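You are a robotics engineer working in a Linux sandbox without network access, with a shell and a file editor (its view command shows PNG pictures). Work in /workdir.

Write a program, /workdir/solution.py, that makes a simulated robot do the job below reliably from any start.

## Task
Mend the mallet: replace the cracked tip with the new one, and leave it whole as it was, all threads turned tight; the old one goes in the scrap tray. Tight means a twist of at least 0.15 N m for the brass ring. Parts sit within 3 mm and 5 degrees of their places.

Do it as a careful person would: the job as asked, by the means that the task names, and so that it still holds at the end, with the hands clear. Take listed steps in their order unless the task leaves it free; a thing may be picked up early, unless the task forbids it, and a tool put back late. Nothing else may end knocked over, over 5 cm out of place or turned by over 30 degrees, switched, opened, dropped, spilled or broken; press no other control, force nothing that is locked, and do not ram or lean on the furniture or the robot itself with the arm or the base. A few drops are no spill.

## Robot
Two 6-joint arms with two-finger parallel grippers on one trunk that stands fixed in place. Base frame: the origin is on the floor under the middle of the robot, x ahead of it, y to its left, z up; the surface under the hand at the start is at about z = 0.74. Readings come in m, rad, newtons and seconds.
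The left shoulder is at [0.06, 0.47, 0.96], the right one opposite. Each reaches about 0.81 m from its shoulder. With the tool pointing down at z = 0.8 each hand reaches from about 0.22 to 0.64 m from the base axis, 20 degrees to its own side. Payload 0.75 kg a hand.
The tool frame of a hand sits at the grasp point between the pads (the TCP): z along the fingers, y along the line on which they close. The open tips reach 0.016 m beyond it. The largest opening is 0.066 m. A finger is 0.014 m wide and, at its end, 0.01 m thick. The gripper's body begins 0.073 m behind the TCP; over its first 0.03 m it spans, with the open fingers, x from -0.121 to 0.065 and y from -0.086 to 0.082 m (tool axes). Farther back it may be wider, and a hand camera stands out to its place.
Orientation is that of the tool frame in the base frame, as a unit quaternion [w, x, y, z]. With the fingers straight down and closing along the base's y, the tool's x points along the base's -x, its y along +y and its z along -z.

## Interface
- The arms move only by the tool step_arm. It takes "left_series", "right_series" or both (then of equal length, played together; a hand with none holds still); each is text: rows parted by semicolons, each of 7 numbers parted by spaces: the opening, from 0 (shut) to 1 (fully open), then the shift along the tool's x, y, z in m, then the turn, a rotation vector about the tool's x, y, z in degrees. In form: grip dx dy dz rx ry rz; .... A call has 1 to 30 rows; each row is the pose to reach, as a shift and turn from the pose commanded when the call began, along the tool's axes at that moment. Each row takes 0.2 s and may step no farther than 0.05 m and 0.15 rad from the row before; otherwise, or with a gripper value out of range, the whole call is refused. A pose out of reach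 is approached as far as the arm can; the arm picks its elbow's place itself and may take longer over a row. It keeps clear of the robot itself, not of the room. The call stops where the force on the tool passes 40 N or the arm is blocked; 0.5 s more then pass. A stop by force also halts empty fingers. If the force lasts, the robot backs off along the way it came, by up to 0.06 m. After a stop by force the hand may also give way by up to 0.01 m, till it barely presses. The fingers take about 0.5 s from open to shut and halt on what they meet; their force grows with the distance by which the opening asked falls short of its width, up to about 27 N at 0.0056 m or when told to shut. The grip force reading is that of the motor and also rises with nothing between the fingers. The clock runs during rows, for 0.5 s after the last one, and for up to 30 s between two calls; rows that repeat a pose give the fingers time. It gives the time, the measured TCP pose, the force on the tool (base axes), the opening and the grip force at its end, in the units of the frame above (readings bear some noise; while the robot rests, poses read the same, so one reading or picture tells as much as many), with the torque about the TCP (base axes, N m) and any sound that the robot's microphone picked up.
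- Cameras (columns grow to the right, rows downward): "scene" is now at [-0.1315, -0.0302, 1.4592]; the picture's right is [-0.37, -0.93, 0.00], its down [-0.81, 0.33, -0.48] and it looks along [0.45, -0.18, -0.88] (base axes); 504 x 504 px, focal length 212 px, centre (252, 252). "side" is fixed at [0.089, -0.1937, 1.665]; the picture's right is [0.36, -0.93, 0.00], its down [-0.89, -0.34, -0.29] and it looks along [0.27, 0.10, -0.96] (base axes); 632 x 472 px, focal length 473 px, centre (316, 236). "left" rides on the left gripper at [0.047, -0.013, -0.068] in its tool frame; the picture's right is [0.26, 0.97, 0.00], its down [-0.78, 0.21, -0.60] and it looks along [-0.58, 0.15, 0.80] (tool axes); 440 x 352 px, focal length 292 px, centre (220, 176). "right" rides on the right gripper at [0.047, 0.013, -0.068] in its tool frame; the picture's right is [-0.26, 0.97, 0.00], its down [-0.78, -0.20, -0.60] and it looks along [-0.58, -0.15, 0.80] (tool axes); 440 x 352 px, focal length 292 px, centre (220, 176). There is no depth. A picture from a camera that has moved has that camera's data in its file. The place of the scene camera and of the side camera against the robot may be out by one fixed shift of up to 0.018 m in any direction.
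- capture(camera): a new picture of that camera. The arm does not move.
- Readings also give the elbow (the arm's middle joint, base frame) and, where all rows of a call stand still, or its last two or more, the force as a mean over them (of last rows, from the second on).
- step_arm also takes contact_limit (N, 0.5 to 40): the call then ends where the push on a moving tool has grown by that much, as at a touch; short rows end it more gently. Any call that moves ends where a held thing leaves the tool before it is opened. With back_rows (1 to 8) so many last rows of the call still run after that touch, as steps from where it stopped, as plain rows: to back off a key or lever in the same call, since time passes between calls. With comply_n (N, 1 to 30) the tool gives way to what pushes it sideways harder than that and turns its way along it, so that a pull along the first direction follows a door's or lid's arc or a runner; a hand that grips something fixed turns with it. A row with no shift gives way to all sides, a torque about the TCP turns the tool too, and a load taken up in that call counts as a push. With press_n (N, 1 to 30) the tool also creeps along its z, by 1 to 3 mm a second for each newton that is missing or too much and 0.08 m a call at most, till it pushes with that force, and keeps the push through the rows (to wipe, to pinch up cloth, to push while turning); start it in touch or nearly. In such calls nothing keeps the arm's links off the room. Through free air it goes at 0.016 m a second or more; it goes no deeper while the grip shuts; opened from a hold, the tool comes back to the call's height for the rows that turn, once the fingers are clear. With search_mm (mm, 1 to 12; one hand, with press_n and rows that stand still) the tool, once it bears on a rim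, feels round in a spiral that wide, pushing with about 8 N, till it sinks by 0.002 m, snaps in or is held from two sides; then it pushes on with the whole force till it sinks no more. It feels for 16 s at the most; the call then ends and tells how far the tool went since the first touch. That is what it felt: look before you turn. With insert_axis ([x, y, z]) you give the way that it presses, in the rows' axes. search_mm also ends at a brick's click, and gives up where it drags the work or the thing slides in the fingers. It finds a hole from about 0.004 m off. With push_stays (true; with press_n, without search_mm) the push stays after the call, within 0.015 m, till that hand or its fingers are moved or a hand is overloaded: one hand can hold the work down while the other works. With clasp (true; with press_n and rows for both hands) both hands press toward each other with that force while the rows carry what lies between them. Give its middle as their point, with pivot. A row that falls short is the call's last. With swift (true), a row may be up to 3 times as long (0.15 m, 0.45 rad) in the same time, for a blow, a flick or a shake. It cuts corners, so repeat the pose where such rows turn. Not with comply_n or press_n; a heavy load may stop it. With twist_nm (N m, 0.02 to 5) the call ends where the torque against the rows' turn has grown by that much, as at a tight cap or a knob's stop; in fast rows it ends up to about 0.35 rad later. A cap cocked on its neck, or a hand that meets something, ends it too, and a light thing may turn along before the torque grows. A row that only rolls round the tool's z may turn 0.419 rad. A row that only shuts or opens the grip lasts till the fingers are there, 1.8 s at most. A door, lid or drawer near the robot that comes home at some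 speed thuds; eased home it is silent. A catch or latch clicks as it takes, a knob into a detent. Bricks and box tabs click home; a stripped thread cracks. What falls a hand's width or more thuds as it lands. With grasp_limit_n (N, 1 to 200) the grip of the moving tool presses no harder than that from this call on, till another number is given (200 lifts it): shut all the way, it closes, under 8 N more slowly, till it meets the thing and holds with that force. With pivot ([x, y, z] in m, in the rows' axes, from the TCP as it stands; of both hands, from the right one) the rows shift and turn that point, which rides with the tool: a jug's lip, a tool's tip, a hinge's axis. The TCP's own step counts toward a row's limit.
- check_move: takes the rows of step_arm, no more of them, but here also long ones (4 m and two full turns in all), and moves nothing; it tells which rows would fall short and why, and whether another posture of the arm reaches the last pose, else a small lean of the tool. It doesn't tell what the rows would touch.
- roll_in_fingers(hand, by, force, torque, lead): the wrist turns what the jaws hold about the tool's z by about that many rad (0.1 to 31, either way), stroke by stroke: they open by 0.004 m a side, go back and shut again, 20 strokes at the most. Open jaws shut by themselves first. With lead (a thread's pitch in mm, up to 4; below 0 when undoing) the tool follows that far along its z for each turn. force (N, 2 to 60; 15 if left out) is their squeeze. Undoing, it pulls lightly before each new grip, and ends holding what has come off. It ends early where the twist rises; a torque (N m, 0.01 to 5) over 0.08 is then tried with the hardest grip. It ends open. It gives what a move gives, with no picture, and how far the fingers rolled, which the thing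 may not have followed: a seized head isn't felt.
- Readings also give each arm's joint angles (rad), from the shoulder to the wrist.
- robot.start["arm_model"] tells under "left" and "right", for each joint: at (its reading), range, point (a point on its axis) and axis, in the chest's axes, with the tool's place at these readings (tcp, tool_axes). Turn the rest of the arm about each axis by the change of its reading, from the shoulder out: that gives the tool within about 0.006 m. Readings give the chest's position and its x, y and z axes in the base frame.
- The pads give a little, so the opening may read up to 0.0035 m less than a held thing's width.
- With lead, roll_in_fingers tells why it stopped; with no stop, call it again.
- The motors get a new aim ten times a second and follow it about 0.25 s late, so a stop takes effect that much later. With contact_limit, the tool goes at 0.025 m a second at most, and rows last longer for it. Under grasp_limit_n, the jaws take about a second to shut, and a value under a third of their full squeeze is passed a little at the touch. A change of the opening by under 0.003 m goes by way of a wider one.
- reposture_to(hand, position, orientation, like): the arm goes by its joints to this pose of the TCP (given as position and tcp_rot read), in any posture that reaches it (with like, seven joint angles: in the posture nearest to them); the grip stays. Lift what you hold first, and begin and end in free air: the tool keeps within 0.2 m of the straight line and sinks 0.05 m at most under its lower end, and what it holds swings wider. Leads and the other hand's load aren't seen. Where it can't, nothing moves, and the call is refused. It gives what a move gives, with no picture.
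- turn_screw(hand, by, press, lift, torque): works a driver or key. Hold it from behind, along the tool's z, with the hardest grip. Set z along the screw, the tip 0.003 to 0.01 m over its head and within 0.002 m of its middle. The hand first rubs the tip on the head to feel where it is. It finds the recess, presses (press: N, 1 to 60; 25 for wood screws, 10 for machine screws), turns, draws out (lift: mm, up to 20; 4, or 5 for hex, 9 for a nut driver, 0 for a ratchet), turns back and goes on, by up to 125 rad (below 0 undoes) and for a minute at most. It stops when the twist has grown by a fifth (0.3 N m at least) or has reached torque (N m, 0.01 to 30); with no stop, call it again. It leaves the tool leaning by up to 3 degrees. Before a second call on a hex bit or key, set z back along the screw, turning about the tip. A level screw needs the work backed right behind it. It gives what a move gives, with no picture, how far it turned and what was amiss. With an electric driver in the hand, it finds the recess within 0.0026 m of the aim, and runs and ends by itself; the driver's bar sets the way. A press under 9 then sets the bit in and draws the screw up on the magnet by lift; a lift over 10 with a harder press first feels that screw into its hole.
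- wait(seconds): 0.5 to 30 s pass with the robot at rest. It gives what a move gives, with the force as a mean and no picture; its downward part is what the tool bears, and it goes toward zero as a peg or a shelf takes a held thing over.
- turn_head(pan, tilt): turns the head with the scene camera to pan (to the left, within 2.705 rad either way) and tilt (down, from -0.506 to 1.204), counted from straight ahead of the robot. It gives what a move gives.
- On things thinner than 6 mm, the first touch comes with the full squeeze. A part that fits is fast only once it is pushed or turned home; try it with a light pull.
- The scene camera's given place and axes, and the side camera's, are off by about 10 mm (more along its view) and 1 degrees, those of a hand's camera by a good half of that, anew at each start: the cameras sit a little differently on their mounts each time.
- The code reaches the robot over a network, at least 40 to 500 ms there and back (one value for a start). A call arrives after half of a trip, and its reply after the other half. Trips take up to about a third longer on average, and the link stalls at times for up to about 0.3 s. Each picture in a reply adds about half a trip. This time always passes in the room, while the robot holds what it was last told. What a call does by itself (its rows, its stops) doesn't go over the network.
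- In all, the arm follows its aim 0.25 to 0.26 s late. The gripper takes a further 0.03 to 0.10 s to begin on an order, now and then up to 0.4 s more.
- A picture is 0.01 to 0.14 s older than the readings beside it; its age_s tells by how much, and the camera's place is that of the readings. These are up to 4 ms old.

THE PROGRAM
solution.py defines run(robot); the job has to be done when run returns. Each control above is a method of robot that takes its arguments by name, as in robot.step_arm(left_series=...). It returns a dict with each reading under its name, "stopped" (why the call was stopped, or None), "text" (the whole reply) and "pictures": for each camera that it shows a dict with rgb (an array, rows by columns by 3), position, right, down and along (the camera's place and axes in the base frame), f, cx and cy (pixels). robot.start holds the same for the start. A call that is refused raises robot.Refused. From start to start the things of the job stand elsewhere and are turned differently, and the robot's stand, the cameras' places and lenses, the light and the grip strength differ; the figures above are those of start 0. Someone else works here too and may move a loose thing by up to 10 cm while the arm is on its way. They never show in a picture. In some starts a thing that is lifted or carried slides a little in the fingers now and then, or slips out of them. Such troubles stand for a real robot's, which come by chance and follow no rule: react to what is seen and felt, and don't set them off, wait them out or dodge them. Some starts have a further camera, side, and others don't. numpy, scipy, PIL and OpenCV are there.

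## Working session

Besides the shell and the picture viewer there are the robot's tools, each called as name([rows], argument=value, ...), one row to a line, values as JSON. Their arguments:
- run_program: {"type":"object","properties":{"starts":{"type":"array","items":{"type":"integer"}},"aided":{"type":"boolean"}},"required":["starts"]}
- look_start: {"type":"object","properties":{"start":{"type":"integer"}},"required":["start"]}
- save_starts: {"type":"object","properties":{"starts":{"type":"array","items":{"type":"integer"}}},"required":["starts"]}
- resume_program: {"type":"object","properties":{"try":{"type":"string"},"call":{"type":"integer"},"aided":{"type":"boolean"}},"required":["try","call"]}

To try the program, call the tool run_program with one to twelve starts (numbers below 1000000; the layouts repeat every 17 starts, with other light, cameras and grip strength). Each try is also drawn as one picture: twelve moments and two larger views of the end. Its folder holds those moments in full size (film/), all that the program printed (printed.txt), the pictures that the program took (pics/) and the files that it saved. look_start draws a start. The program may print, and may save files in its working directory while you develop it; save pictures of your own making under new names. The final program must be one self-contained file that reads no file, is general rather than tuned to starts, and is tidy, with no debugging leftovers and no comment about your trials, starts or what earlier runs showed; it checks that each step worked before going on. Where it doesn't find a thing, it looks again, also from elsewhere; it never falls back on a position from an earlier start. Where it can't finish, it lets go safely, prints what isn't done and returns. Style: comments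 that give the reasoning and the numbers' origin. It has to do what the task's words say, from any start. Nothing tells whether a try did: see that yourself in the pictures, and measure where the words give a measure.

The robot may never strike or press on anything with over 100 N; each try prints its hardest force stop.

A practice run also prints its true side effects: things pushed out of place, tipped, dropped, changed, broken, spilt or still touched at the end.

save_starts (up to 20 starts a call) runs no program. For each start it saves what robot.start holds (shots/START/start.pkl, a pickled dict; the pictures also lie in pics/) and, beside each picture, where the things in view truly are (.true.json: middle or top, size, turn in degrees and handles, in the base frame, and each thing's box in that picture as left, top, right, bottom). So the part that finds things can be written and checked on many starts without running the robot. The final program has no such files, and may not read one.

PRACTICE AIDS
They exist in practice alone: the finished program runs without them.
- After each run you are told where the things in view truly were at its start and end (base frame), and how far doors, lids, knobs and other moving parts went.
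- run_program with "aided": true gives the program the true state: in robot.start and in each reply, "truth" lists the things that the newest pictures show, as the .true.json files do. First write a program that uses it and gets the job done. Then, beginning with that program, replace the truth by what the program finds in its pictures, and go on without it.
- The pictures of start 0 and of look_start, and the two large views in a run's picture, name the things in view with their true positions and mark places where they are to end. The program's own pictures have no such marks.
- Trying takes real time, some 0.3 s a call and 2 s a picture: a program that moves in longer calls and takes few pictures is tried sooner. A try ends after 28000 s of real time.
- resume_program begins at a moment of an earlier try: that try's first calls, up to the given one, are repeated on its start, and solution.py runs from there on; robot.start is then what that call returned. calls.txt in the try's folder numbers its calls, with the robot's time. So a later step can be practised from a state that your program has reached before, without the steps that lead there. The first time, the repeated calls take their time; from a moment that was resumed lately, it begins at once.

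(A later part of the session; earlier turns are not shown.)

View /workdir/tmp/m.png

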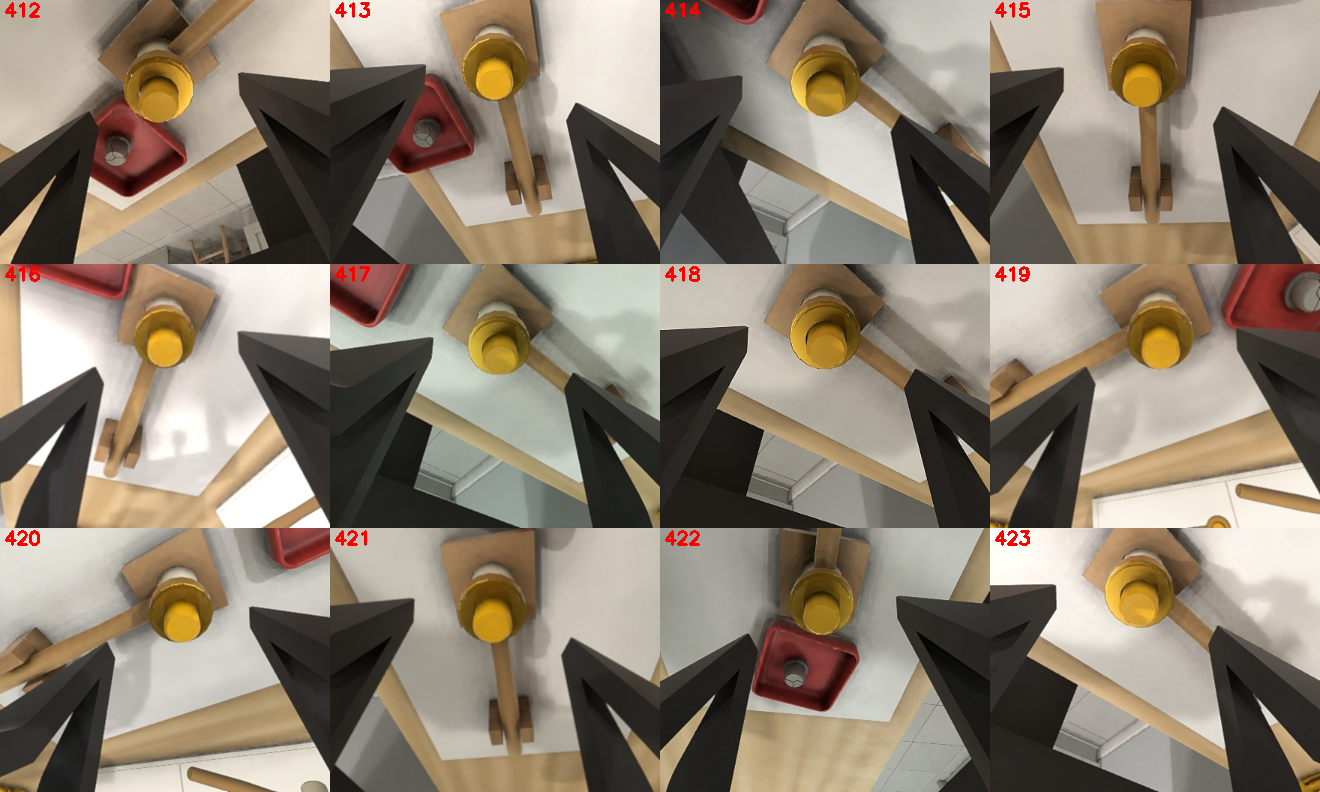

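run_program(starts=[424,425,426,427,428,429,430,431,432,433,434,436])

```text
start 424: the program ran to its end; ended at 521 s after 276 calls; force stops 0; side effects: none; picture: runs/037_start424/film.png
truly, at the start (base frame, m): tip middle [0.47, -0.037, 0.76], turned 41.0 degrees; brass ring middle [0.41, 0.02, 0.805], turned -90.0 degrees; cracked tip middle [0.41, 0.02, 0.813], turned -90.0 degrees; scrap tray top [0.486, 0.075, 0.752], turned 92.0 degrees; mallet middle [0.41, -0.067, 0.777], turned -90.0 degrees; scrap tray middle [0.486, 0.075, 0.759], turned 92.0 degrees; mallet work board middle [0.43, -0.02, 0.765], turned -90.0 degrees
truly, at the end (base frame, m): tip middle [0.409, 0.021, 0.813], turned 13.0 degrees; brass ring middle [0.409, 0.022, 0.805], turned 3.0 degrees; cracked tip middle [0.494, 0.075, 0.764], turned 149.0 degrees; scrap tray top [0.485, 0.077, 0.752], turned 93.0 degrees; folded yellow t-shirt middle [0.42, -0.505, 0.771], turned -89.0 degrees; folded yellow t-shirt middle [0.43, -0.501, 0.75], turned -91.0 degrees; black two-by-four brick middle [0.42, 0.579, 0.746], turned -88.0 degrees; black two-by-four brick middle [0.324, 0.612, 0.746], turned -90.0 degrees; black two-by-four brick middle [0.374, 0.614, 0.746], turned 88.0 degrees; black two-by-four brick middle [0.426, 0.645, 0.746], turned 86.0 degrees; black two-by-six brick middle [0.324, 0.688, 0.746], turned 92.0 degrees; black two-by-six brick middle [0.374, 0.691, 0.746], turned -91.0 degrees
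The mallet is mended; the ring bore a twist of 0.47 N m by the reading.

start 425: the program ran to its end; ended at 574 s after 277 calls; force stops 0; side effects: none; picture: runs/037_start425/film.png
truly, at the start (base frame, m): tip middle [0.297, -0.254, 0.76], turned 160.0 degrees; brass ring middle [0.36, -0.08, 0.805], turned -90.0 degrees; cracked tip middle [0.36, -0.08, 0.813], turned -90.0 degrees; scrap tray top [0.34, 0.03, 0.752], turned -90.0 degrees; scrap tray middle [0.34, 0.03, 0.759], turned -90.0 degrees; mallet middle [0.36, -0.167, 0.777], turned -90.0 degrees; mallet work board middle [0.38, -0.12, 0.765], turned -90.0 degrees; mallet leaflet middle [0.723, -0.072, 0.873], turned -83.0 degrees
truly, at the end (base frame, m): tip middle [0.361, -0.078, 0.813], turned -131.0 degrees; brass ring middle [0.361, -0.078, 0.805], turned -59.0 degrees; cracked tip middle [0.347, 0.031, 0.764], turned -111.0 degrees; scrap tray top [0.341, 0.031, 0.752], turned -90.0 degrees; black two-by-four brick middle [0.37, 0.479, 0.746], turned -88.0 degrees; black two-by-four brick middle [0.324, 0.514, 0.746], turned 88.0 degrees; black two-by-four brick middle [0.274, 0.512, 0.746], turned -90.0 degrees; black two-by-four brick middle [0.376, 0.545, 0.746], turned 86.0 degrees; folded yellow t-shirt middle [0.37, -0.605, 0.771], turned -89.0 degrees; black two-by-six brick middle [0.324, 0.591, 0.746], turned -91.0 degrees; black two-by-six brick middle [0.274, 0.588, 0.746], turned 92.0 degrees; folded yellow t-shirt middle [0.38, -0.601, 0.75], turned -91.0 degrees; yellow two-by-two brick middle [0.373, 0.603, 0.746], turned 95.0 degrees; mallet middle [0.361, -0.165, 0.777], turned -90.0 degrees; mallet work board middle [0.38, -0.119,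 0.765], turned -90.0 degrees
Setback: the new tip is not where it was.
The mallet is mended; the ring bore a twist of 0.52 N m by the reading.

start 426: the program ran to its end; ended at 661 s after 278 calls; force stops 0; side effects: none; picture: runs/037_start426/film.png
truly, at the start (base frame, m): tip middle [0.301, -0.074, 0.76], turned -17.0 degrees; brass ring middle [0.36, -0.08, 0.805], turned -90.0 degrees; cracked tip middle [0.36, -0.08, 0.813], turned -90.0 degrees; scrap tray top [0.434, -0.06, 0.752], turned 89.0 degrees; scrap tray middle [0.434, -0.06, 0.759], turned 89.0 degrees; mallet middle [0.36, -0.167, 0.777], turned -90.0 degrees; mallet work board middle [0.38, -0.12, 0.765], turned -90.0 degrees; folded yellow t-shirt middle [0.37, -0.605, 0.771], turned -89.0 degrees; folded yellow t-shirt middle [0.38, -0.601, 0.75], turned -91.0 degrees; crumpled yellow t-shirt middle [0.638, -0.587, 0.773]; mallet leaflet middle [0.722, -0.189, 0.873], turned -100.0 degrees
truly, at the end (base frame, m): tip middle [0.361, -0.078, 0.813], turned 37.0 degrees; brass ring middle [0.361, -0.078, 0.805], turned -76.0 degrees; cracked tip middle [0.442, -0.059, 0.764], turned 139.0 degrees; scrap tray top [0.436, -0.059, 0.752], turned 89.0 degrees; black two-by-four brick middle [0.37, 0.479, 0.746], turned -88.0 degrees; black two-by-four brick middle [0.324, 0.514, 0.746], turned 88.0 degrees; black two-by-four brick middle [0.274, 0.512, 0.746], turned -90.0 degrees; black two-by-four brick middle [0.376, 0.545, 0.746], turned 86.0 degrees; folded yellow t-shirt middle [0.37, -0.605, 0.771], turned -89.0 degrees; black two-by-six brick middle [0.324, 0.591, 0.746], turned -91.0 degrees; black two-by-six brick middle [0.274, 0.588, 0.746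], turned 92.0 degrees; folded yellow t-shirt middle [0.38, -0.601, 0.75], turned -91.0 degrees; mallet middle [0.361, -0.165, 0.777], turned -90.0 degrees; mallet work board middle [0.381, -0.118, 0.765], turned -90.0 degrees
The mallet is mended; the ring bore a twist of 0.59 N m by the reading.

start 427: the program ran to its end; ended at 498 s after 256 calls; force stops 0; side effects: none; picture: runs/037_start427/film.png
truly, at the start (base frame, m): tip middle [0.271, -0.154, 0.76], turned 100.0 degrees; brass ring middle [0.36, -0.08, 0.805], turned -90.0 degrees; cracked tip middle [0.36, -0.08, 0.813], turned -90.0 degrees; scrap tray top [0.45, -0.058, 0.752], turned -126.0 degrees; mallet middle [0.36, -0.167, 0.777], turned -90.0 degrees; scrap tray middle [0.45, -0.058, 0.759], turned -126.0 degrees; mallet work board middle [0.38, -0.12, 0.765], turned -90.0 degrees; folded yellow t-shirt middle [0.37, -0.605, 0.771], turned -89.0 degrees; folded yellow t-shirt middle [0.38, -0.601, 0.75], turned -91.0 degrees; mallet leaflet middle [0.681, -0.222, 0.873], turned -93.0 degrees; crumpled yellow t-shirt middle [0.638, -0.587, 0.773]
truly, at the end (base frame, m): tip middle [0.361, -0.079, 0.813], turned 70.0 degrees; brass ring middle [0.362, -0.079, 0.805], turned 15.0 degrees; cracked tip middle [0.456, -0.058, 0.764], turned -136.0 degrees; scrap tray top [0.451, -0.057, 0.752], turned -126.0 degrees; black two-by-four brick middle [0.37, 0.479, 0.746], turned -88.0 degrees; black two-by-four brick middle [0.324, 0.514, 0.746], turned 88.0 degrees; black two-by-four brick middle [0.274, 0.512, 0.746], turned -90.0 degrees; black two-by-four brick middle [0.376, 0.545, 0.746], turned 86.0 degrees; folded yellow t-shirt middle [0.37,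 -0.605, 0.771], turned -89.0 degrees; black two-by-six brick middle [0.324, 0.591, 0.746], turned -91.0 degrees; black two-by-six brick middle [0.274, 0.588, 0.746], turned 92.0 degrees; folded yellow t-shirt middle [0.38, -0.601, 0.75], turned -91.0 degrees; mallet middle [0.361, -0.166, 0.777], turned -90.0 degrees; mallet work board middle [0.381, -0.119, 0.765], turned -90.0 degrees
The mallet is mended; the ring bore a twist of 0.47 N m by the reading.

start 428: the program ran to its end; ended at 514 s after 261 calls; force stops 0; side effects: none; picture: runs/037_start428/film.png
truly, at the start (base frame, m): tip middle [0.276, -0.043, 0.76], turned 174.0 degrees; brass ring middle [0.36, 0.02, 0.805], turned -90.0 degrees; cracked tip middle [0.36, 0.02, 0.813], turned -90.0 degrees; scrap tray top [0.447, 0.038, 0.752], turned 177.0 degrees; mallet middle [0.36, -0.067, 0.777], turned -90.0 degrees; mallet work board middle [0.38, -0.02, 0.765], turned -90.0 degrees; scrap tray middle [0.447, 0.038, 0.759], turned 177.0 degrees; mallet leaflet middle [0.651, -0.12, 0.873], turned -98.0 degrees
truly, at the end (base frame, m): tip middle [0.36, 0.019, 0.813], turned -160.0 degrees; brass ring middle [0.36, 0.019, 0.805], turned -68.0 degrees; cracked tip middle [0.469, 0.033, 0.765], turned 138.0 degrees; scrap tray top [0.447, 0.037, 0.752], turned 177.0 degrees; folded yellow t-shirt middle [0.37, -0.505, 0.771], turned -89.0 degrees; folded yellow t-shirt middle [0.38, -0.5, 0.75], turned -91.0 degrees; black two-by-four brick middle [0.37, 0.579, 0.746], turned -88.0 degrees; black two-by-four brick middle [0.324, 0.614, 0.746], turned 88.0 degrees; black two-by-four brick middle [0.273, 0.612, 0.746], turned -90.0 degrees; black two-by-four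 brick middle [0.375, 0.645, 0.746], turned 86.0 degrees; black two-by-six brick middle [0.274, 0.688, 0.746], turned 92.0 degrees; black two-by-six brick middle [0.324, 0.691, 0.746], turned -91.0 degrees; crumpled yellow t-shirt middle [0.639, -0.487, 0.773]
The mallet is mended; the ring bore a twist of 0.51 N m by the reading.

start 429: the program ran to its end; ended at 530 s after 254 calls; force stops 0; side effects: none; picture: runs/037_start429/film.png
truly, at the start (base frame, m): tip middle [0.528, -0.083, 0.76], turned 28.0 degrees; brass ring middle [0.46, -0.03, 0.805], turned -90.0 degrees; cracked tip middle [0.46, -0.03, 0.813], turned -90.0 degrees; scrap tray top [0.419, 0.051, 0.752], turned 89.0 degrees; scrap tray middle [0.419, 0.051, 0.759], turned 89.0 degrees; mallet middle [0.46, -0.117, 0.777], turned -90.0 degrees; mallet work board middle [0.48, -0.07, 0.765], turned -90.0 degrees; folded yellow t-shirt middle [0.47, -0.555, 0.771], turned -89.0 degrees; folded yellow t-shirt middle [0.48, -0.551, 0.75], turned -91.0 degrees; black two-by-four brick middle [0.47, 0.529, 0.746], turned -88.0 degrees
truly, at the end (base frame, m): tip middle [0.459, -0.029, 0.813], turned 10.0 degrees; brass ring middle [0.459, -0.03, 0.805], turned -74.0 degrees; cracked tip middle [0.422, 0.053, 0.764], turned -118.0 degrees; scrap tray top [0.418, 0.051, 0.752], turned 89.0 degrees; folded yellow t-shirt middle [0.47, -0.555, 0.771], turned -89.0 degrees; black two-by-four brick middle [0.374, 0.562, 0.746], turned -90.0 degrees; black two-by-four brick middle [0.424, 0.564, 0.746], turned 88.0 degrees; black two-by-four brick middle [0.47, 0.529, 0.746], turned -88.0 degrees; folded yellow t-shirt middle [0.48, -0.551, 0.75], turned -91.0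 degrees; black two-by-six brick middle [0.374, 0.638, 0.746], turned 92.0 degrees; black two-by-four brick middle [0.476, 0.595, 0.746], turned 86.0 degrees; black two-by-six brick middle [0.424, 0.641, 0.746], turned -91.0 degrees; yellow two-by-two brick middle [0.473, 0.653, 0.746], turned 95.0 degrees
The mallet is mended; the ring bore a twist of 0.50 N m by the reading.

start 430: the program ran to its end; ended at 575 s after 287 calls; force stops 0; side effects: none; picture: runs/037_start430/film.png
truly, at the start (base frame, m): tip middle [0.458, -0.025, 0.76], turned -27.0 degrees; brass ring middle [0.41, 0.02, 0.805], turned -90.0 degrees; cracked tip middle [0.41, 0.02, 0.813], turned -90.0 degrees; scrap tray top [0.322, -0.035, 0.752], turned 6.0 degrees; mallet middle [0.41, -0.067, 0.777], turned -90.0 degrees; scrap tray middle [0.322, -0.035, 0.759], turned 6.0 degrees; mallet work board middle [0.43, -0.02, 0.765], turned -90.0 degrees; folded yellow t-shirt middle [0.42, -0.505, 0.771], turned -89.0 degrees; folded yellow t-shirt middle [0.43, -0.501, 0.75], turned -91.0 degrees
truly, at the end (base frame, m): tip middle [0.41, 0.021, 0.813], turned -68.0 degrees; brass ring middle [0.41, 0.021, 0.805], turned 31.0 degrees; cracked tip middle [0.331, -0.037, 0.764], turned -55.0 degrees; scrap tray top [0.322, -0.035, 0.752], turned 6.0 degrees; folded yellow t-shirt middle [0.42, -0.505, 0.771], turned -89.0 degrees; folded yellow t-shirt middle [0.43, -0.501, 0.75], turned -91.0 degrees; black two-by-four brick middle [0.42, 0.579, 0.746], turned -88.0 degrees; black two-by-four brick middle [0.324, 0.612, 0.746], turned -90.0 degrees; black two-by-four brick middle [0.374, 0.614, 0.746], turned 88.0 degrees; black two-by-four brick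 middle [0.426, 0.645, 0.746], turned 86.0 degrees; black two-by-six brick middle [0.324, 0.688, 0.746], turned 92.0 degrees; black two-by-six brick middle [0.374, 0.691, 0.746], turned -91.0 degrees; yellow two-by-two brick middle [0.423, 0.703, 0.746], turned 95.0 degrees
The mallet is mended; the ring bore a twist of 0.46 N m by the reading.

start 431: the program ran to its end; ended at 539 s after 271 calls; force stops 0; side effects: none; picture: runs/037_start431/film.png
truly, at the start (base frame, m): tip middle [0.32, 0.079, 0.76], turned 15.0 degrees; brass ring middle [0.276, 0.233, 0.805], turned -45.0 degrees; cracked tip middle [0.276, 0.233, 0.813], turned -45.0 degrees; scrap tray top [0.226, 0.315, 0.752], turned -128.0 degrees; mallet leaflet middle [0.506, 0.465, 0.873], turned -53.0 degrees; scrap tray middle [0.226, 0.315, 0.759], turned -128.0 degrees; mallet middle [0.337, 0.172, 0.777], turned -45.0 degrees; mallet work board middle [0.318, 0.219, 0.765], turned -45.0 degrees
truly, at the end (base frame, m): tip middle [0.276, 0.233, 0.813], turned -70.0 degrees; brass ring middle [0.276, 0.233, 0.805], turned 74.0 degrees; cracked tip middle [0.231, 0.315, 0.764], turned -13.0 degrees; scrap tray top [0.226, 0.315, 0.752], turned -128.0 degrees; mallet leaflet middle [0.506, 0.465, 0.873], turned -53.0 degrees; scrap tray middle [0.226, 0.315, 0.759], turned -128.0 degrees; mallet middle [0.337, 0.172, 0.777], turned -45.0 degrees; mallet work board middle [0.318, 0.219, 0.765], turned -45.0 degrees
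The mallet is mended; the ring bore a twist of 0.51 N m by the reading.

start 432: the program ran to its end; ended at 546 s after 254 calls; force stops 0; side effects: none; picture: runs/037_start432/film.png
truly, at the start (base frame, m): tip middle [0.417, -0.062, 0.76], turned 16.0 degrees; brass ring middle [0.46, 0.07, 0.805], turned -90.0 degrees; cracked tip middle [0.46, 0.07, 0.813], turned -90.0 degrees; scrap tray top [0.517, 0.152, 0.752], turned -173.0 degrees; mallet middle [0.46, -0.017, 0.777], turned -90.0 degrees; mallet work board middle [0.48, 0.03, 0.765], turned -90.0 degrees; scrap tray middle [0.517, 0.152, 0.759], turned -173.0 degrees; folded yellow t-shirt middle [0.47, -0.455, 0.771], turned -89.0 degrees
truly, at the end (base frame, m): tip middle [0.46, 0.07, 0.813], turned -27.0 degrees; brass ring middle [0.46, 0.07, 0.805], turned -89.0 degrees; cracked tip middle [0.524, 0.152, 0.764], turned 161.0 degrees; scrap tray top [0.517, 0.152, 0.752], turned -173.0 degrees; folded yellow t-shirt middle [0.47, -0.455, 0.771], turned -89.0 degrees; folded yellow t-shirt middle [0.48, -0.451, 0.75], turned -91.0 degrees; black two-by-four brick middle [0.374, 0.662, 0.746], turned -90.0 degrees
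The mallet is mended; the ring bore a twist of 0.50 N m by the reading.

start 433: the program ran to its end; ended at 625 s after 284 calls; force stops 0; side effects: none; picture: runs/037_start433/film.png
truly, at the start (base frame, m): tip middle [0.526, -0.034, 0.76], turned 137.0 degrees; brass ring middle [0.46, -0.03, 0.805], turned -90.0 degrees; cracked tip middle [0.46, -0.03, 0.813], turned -90.0 degrees; scrap tray top [0.386, 0.012, 0.752], turned -88.0 degrees; scrap tray middle [0.386, 0.012, 0.759], turned -88.0 degrees; mallet middle [0.46, -0.117, 0.777], turned -90.0 degrees; mallet work board middle [0.48, -0.07, 0.765], turned -90.0 degrees
truly, at the end (base frame, m): tip middle [0.459, -0.029, 0.813], turned 137.0 degrees; brass ring middle [0.459, -0.029, 0.805], turned -73.0 degrees; cracked tip middle [0.39, 0.012, 0.764], turned -128.0 degrees; scrap tray top [0.385, 0.014, 0.752], turned -88.0 degrees; black two-by-four brick middle [0.374, 0.562, 0.746], turned -90.0 degrees; folded yellow t-shirt middle [0.47, -0.555, 0.771], turned -89.0 degrees; black two-by-four brick middle [0.424, 0.564, 0.746], turned 88.0 degrees; black two-by-four brick middle [0.47, 0.529, 0.746], turned -88.0 degrees; folded yellow t-shirt middle [0.48, -0.551, 0.75], turned -91.0 degrees; black two-by-six brick middle [0.374, 0.638, 0.746], turned 92.0 degrees; black two-by-four brick middle [0.476, 0.595, 0.746], turned 86.0 degrees; black two-by-six brick middle [0.424, 0.641, 0.746], turned -91.0 degrees; mallet middle [0.459, -0.116, 0.777], turned -90.0 degrees
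Setback: the brass ring is not where it was.
The mallet is mended; the ring bore a twist of 0.47 N m by the reading.

start 434: the program ran to its end; ended at 495 s after 251 calls; force stops 0; side effects: none; picture: runs/037_start434/film.png
truly, at the start (base frame, m): tip middle [0.302, -0.046, 0.76], turned -60.0 degrees; brass ring middle [0.41, 0.02, 0.805], turned -90.0 degrees; cracked tip middle [0.41, 0.02, 0.813], turned -90.0 degrees; scrap tray top [0.39, 0.13, 0.752], turned -90.0 degrees; mallet middle [0.41, -0.067, 0.777], turned -90.0 degrees; mallet work board middle [0.43, -0.02, 0.765], turned -90.0 degrees; scrap tray middle [0.39, 0.13, 0.759], turned -90.0 degrees
truly, at the end (base frame, m): tip middle [0.411, 0.02, 0.813], turned -106.0 degrees; brass ring middle [0.411, 0.02, 0.805], turned 26.0 degrees; cracked tip middle [0.4, 0.126, 0.764], turned -43.0 degrees; scrap tray top [0.391, 0.13, 0.752], turned -90.0 degrees; folded yellow t-shirt middle [0.42, -0.505, 0.771], turned -89.0 degrees; folded yellow t-shirt middle [0.43, -0.501, 0.75], turned -91.0 degrees; black two-by-four brick middle [0.42, 0.579, 0.746], turned -88.0 degrees; black two-by-four brick middle [0.324, 0.612, 0.746], turned -90.0 degrees; black two-by-four brick middle [0.374, 0.614, 0.746], turned 88.0 degrees; scrap tray middle [0.391, 0.13, 0.759], turned -90.0 degrees; black two-by-four brick middle [0.426, 0.645, 0.746], turned 86.0 degrees; black two-by-six brick middle [0.324, 0.688, 0.746], turned 92.0 degrees; black two-by-six brick middle [0.374, 0.691, 0.746], turned -91.0 degrees
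The mallet is mended; the ring bore a twist of 0.51 N m by the reading.

start 436: the program ran to its end; ended at 639 s after 303 calls; force stops 0; side effects: none; picture: runs/037_start436/film.png
truly, at the start (base frame, m): tip middle [0.359, -0.108, 0.76], turned 100.0 degrees; brass ring middle [0.46, -0.03, 0.805], turned -90.0 degrees; cracked tip middle [0.46, -0.03, 0.813], turned -90.0 degrees; scrap tray top [0.487, 0.065, 0.752], turned 135.0 degrees; mallet middle [0.46, -0.117, 0.777], turned -90.0 degrees; mallet work board middle [0.48, -0.07, 0.765], turned -90.0 degrees; scrap tray middle [0.487, 0.065, 0.759], turned 135.0 degrees; folded yellow t-shirt middle [0.47, -0.554, 0.771], turned -89.0 degrees
truly, at the end (base frame, m): tip middle [0.459, -0.032, 0.813], turned 84.0 degrees; brass ring middle [0.458, -0.032, 0.805], turned -57.0 degrees; cracked tip middle [0.49, 0.064, 0.764], turned -13.0 degrees; scrap tray top [0.485, 0.064, 0.752], turned 135.0 degrees; folded yellow t-shirt middle [0.47, -0.554, 0.771], turned -89.0 degrees; black two-by-four brick middle [0.373, 0.562, 0.746], turned -90.0 degrees; black two-by-four brick middle [0.424, 0.564, 0.746], turned 88.0 degrees; black two-by-four brick middle [0.47, 0.529, 0.746], turned -88.0 degrees; folded yellow t-shirt middle [0.48, -0.55, 0.75], turned -91.0 degrees; black two-by-six brick middle [0.374, 0.638, 0.746], turned 92.0 degrees; black two-by-four brick middle [0.475, 0.595, 0.746], turned 86.0 degrees; black two-by-six brick middle [0.424, 0.641, 0.746], turned -91.0 degrees; yellow two-by-two brick middle [0.473, 0.653, 0.746], turned 95.0 degrees; mallet middle [0.459, -0.118, 0.777], turned -89.0 degrees
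The mallet is mended; the ring bore a twist of 0.47 N m by the reading.
```

```bash
cd /workdir; cmp solution.py runs/037_start436/solution.py && cmp solution.py runs/036_start412/solution.py && echo "same file as tried"; grep -n "open(\|pickle\|truth\|DEV\|import " solution.py; python3 - <<'EOF'
import glob,cv2,numpy as np
ims=[]
def pics(d): return sorted(glob.glob(d+'/pics/*.png'),key=lambda p:int(p.split('/')[-1].split('_')[0]))
for d in sorted(glob.glob('runs/037_*')):
    P=pics(d); f=P[-1]
    if d.endswith('428'):   # the late picture with most of the tray in it
        def red(f):
            im=cv2.imread(f).astype(int); return (im[...,2]>1.9*im[...,1]+10).sum()
        f=max(P[-10:],key=red)
    im=cv2.resize(cv2.imread(f),(275,220)); ims.append(cv2.putText(im,d[-3:],(4,16),0,.6,(0,0,255),2))
cv2.imwrite('tmp/m.png',np.vstack([np.hstack(ims[k:k+4]) for k in range(0,12,4)]))
EOF
```

```text
same file as tried
13:import itertools
14:from contextlib import suppress
15:from dataclasses import dataclass, replace
16:from functools import partial
18:import cv2
19:import numpy as np
20:from scipy.spatial.transform import Rotation
```

View /workdir/tmp/m.png

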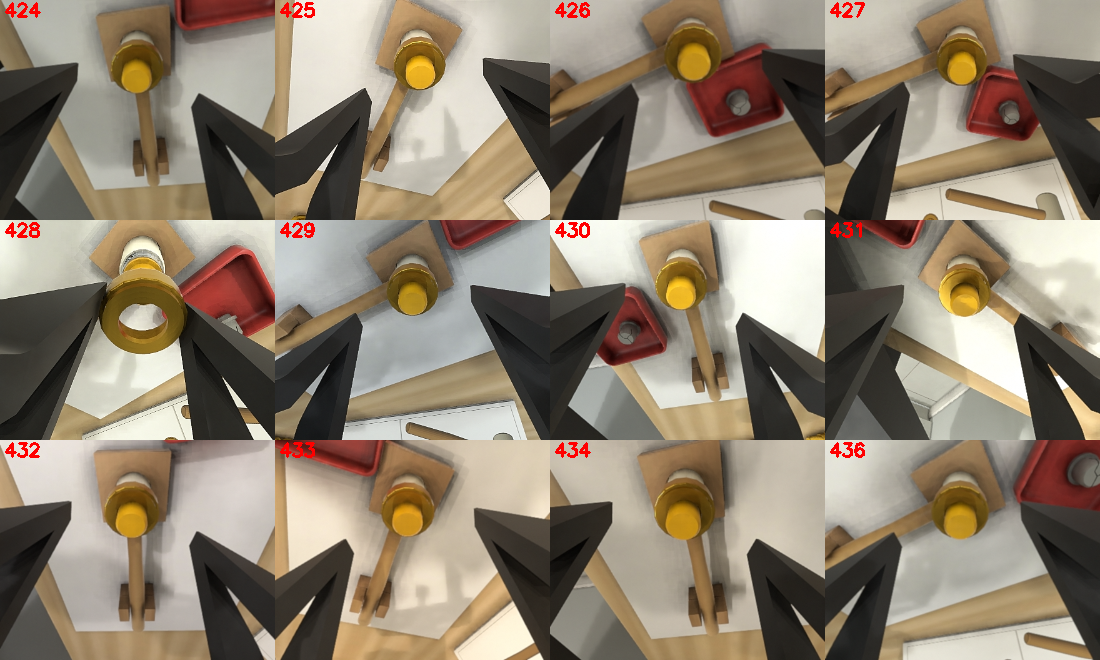

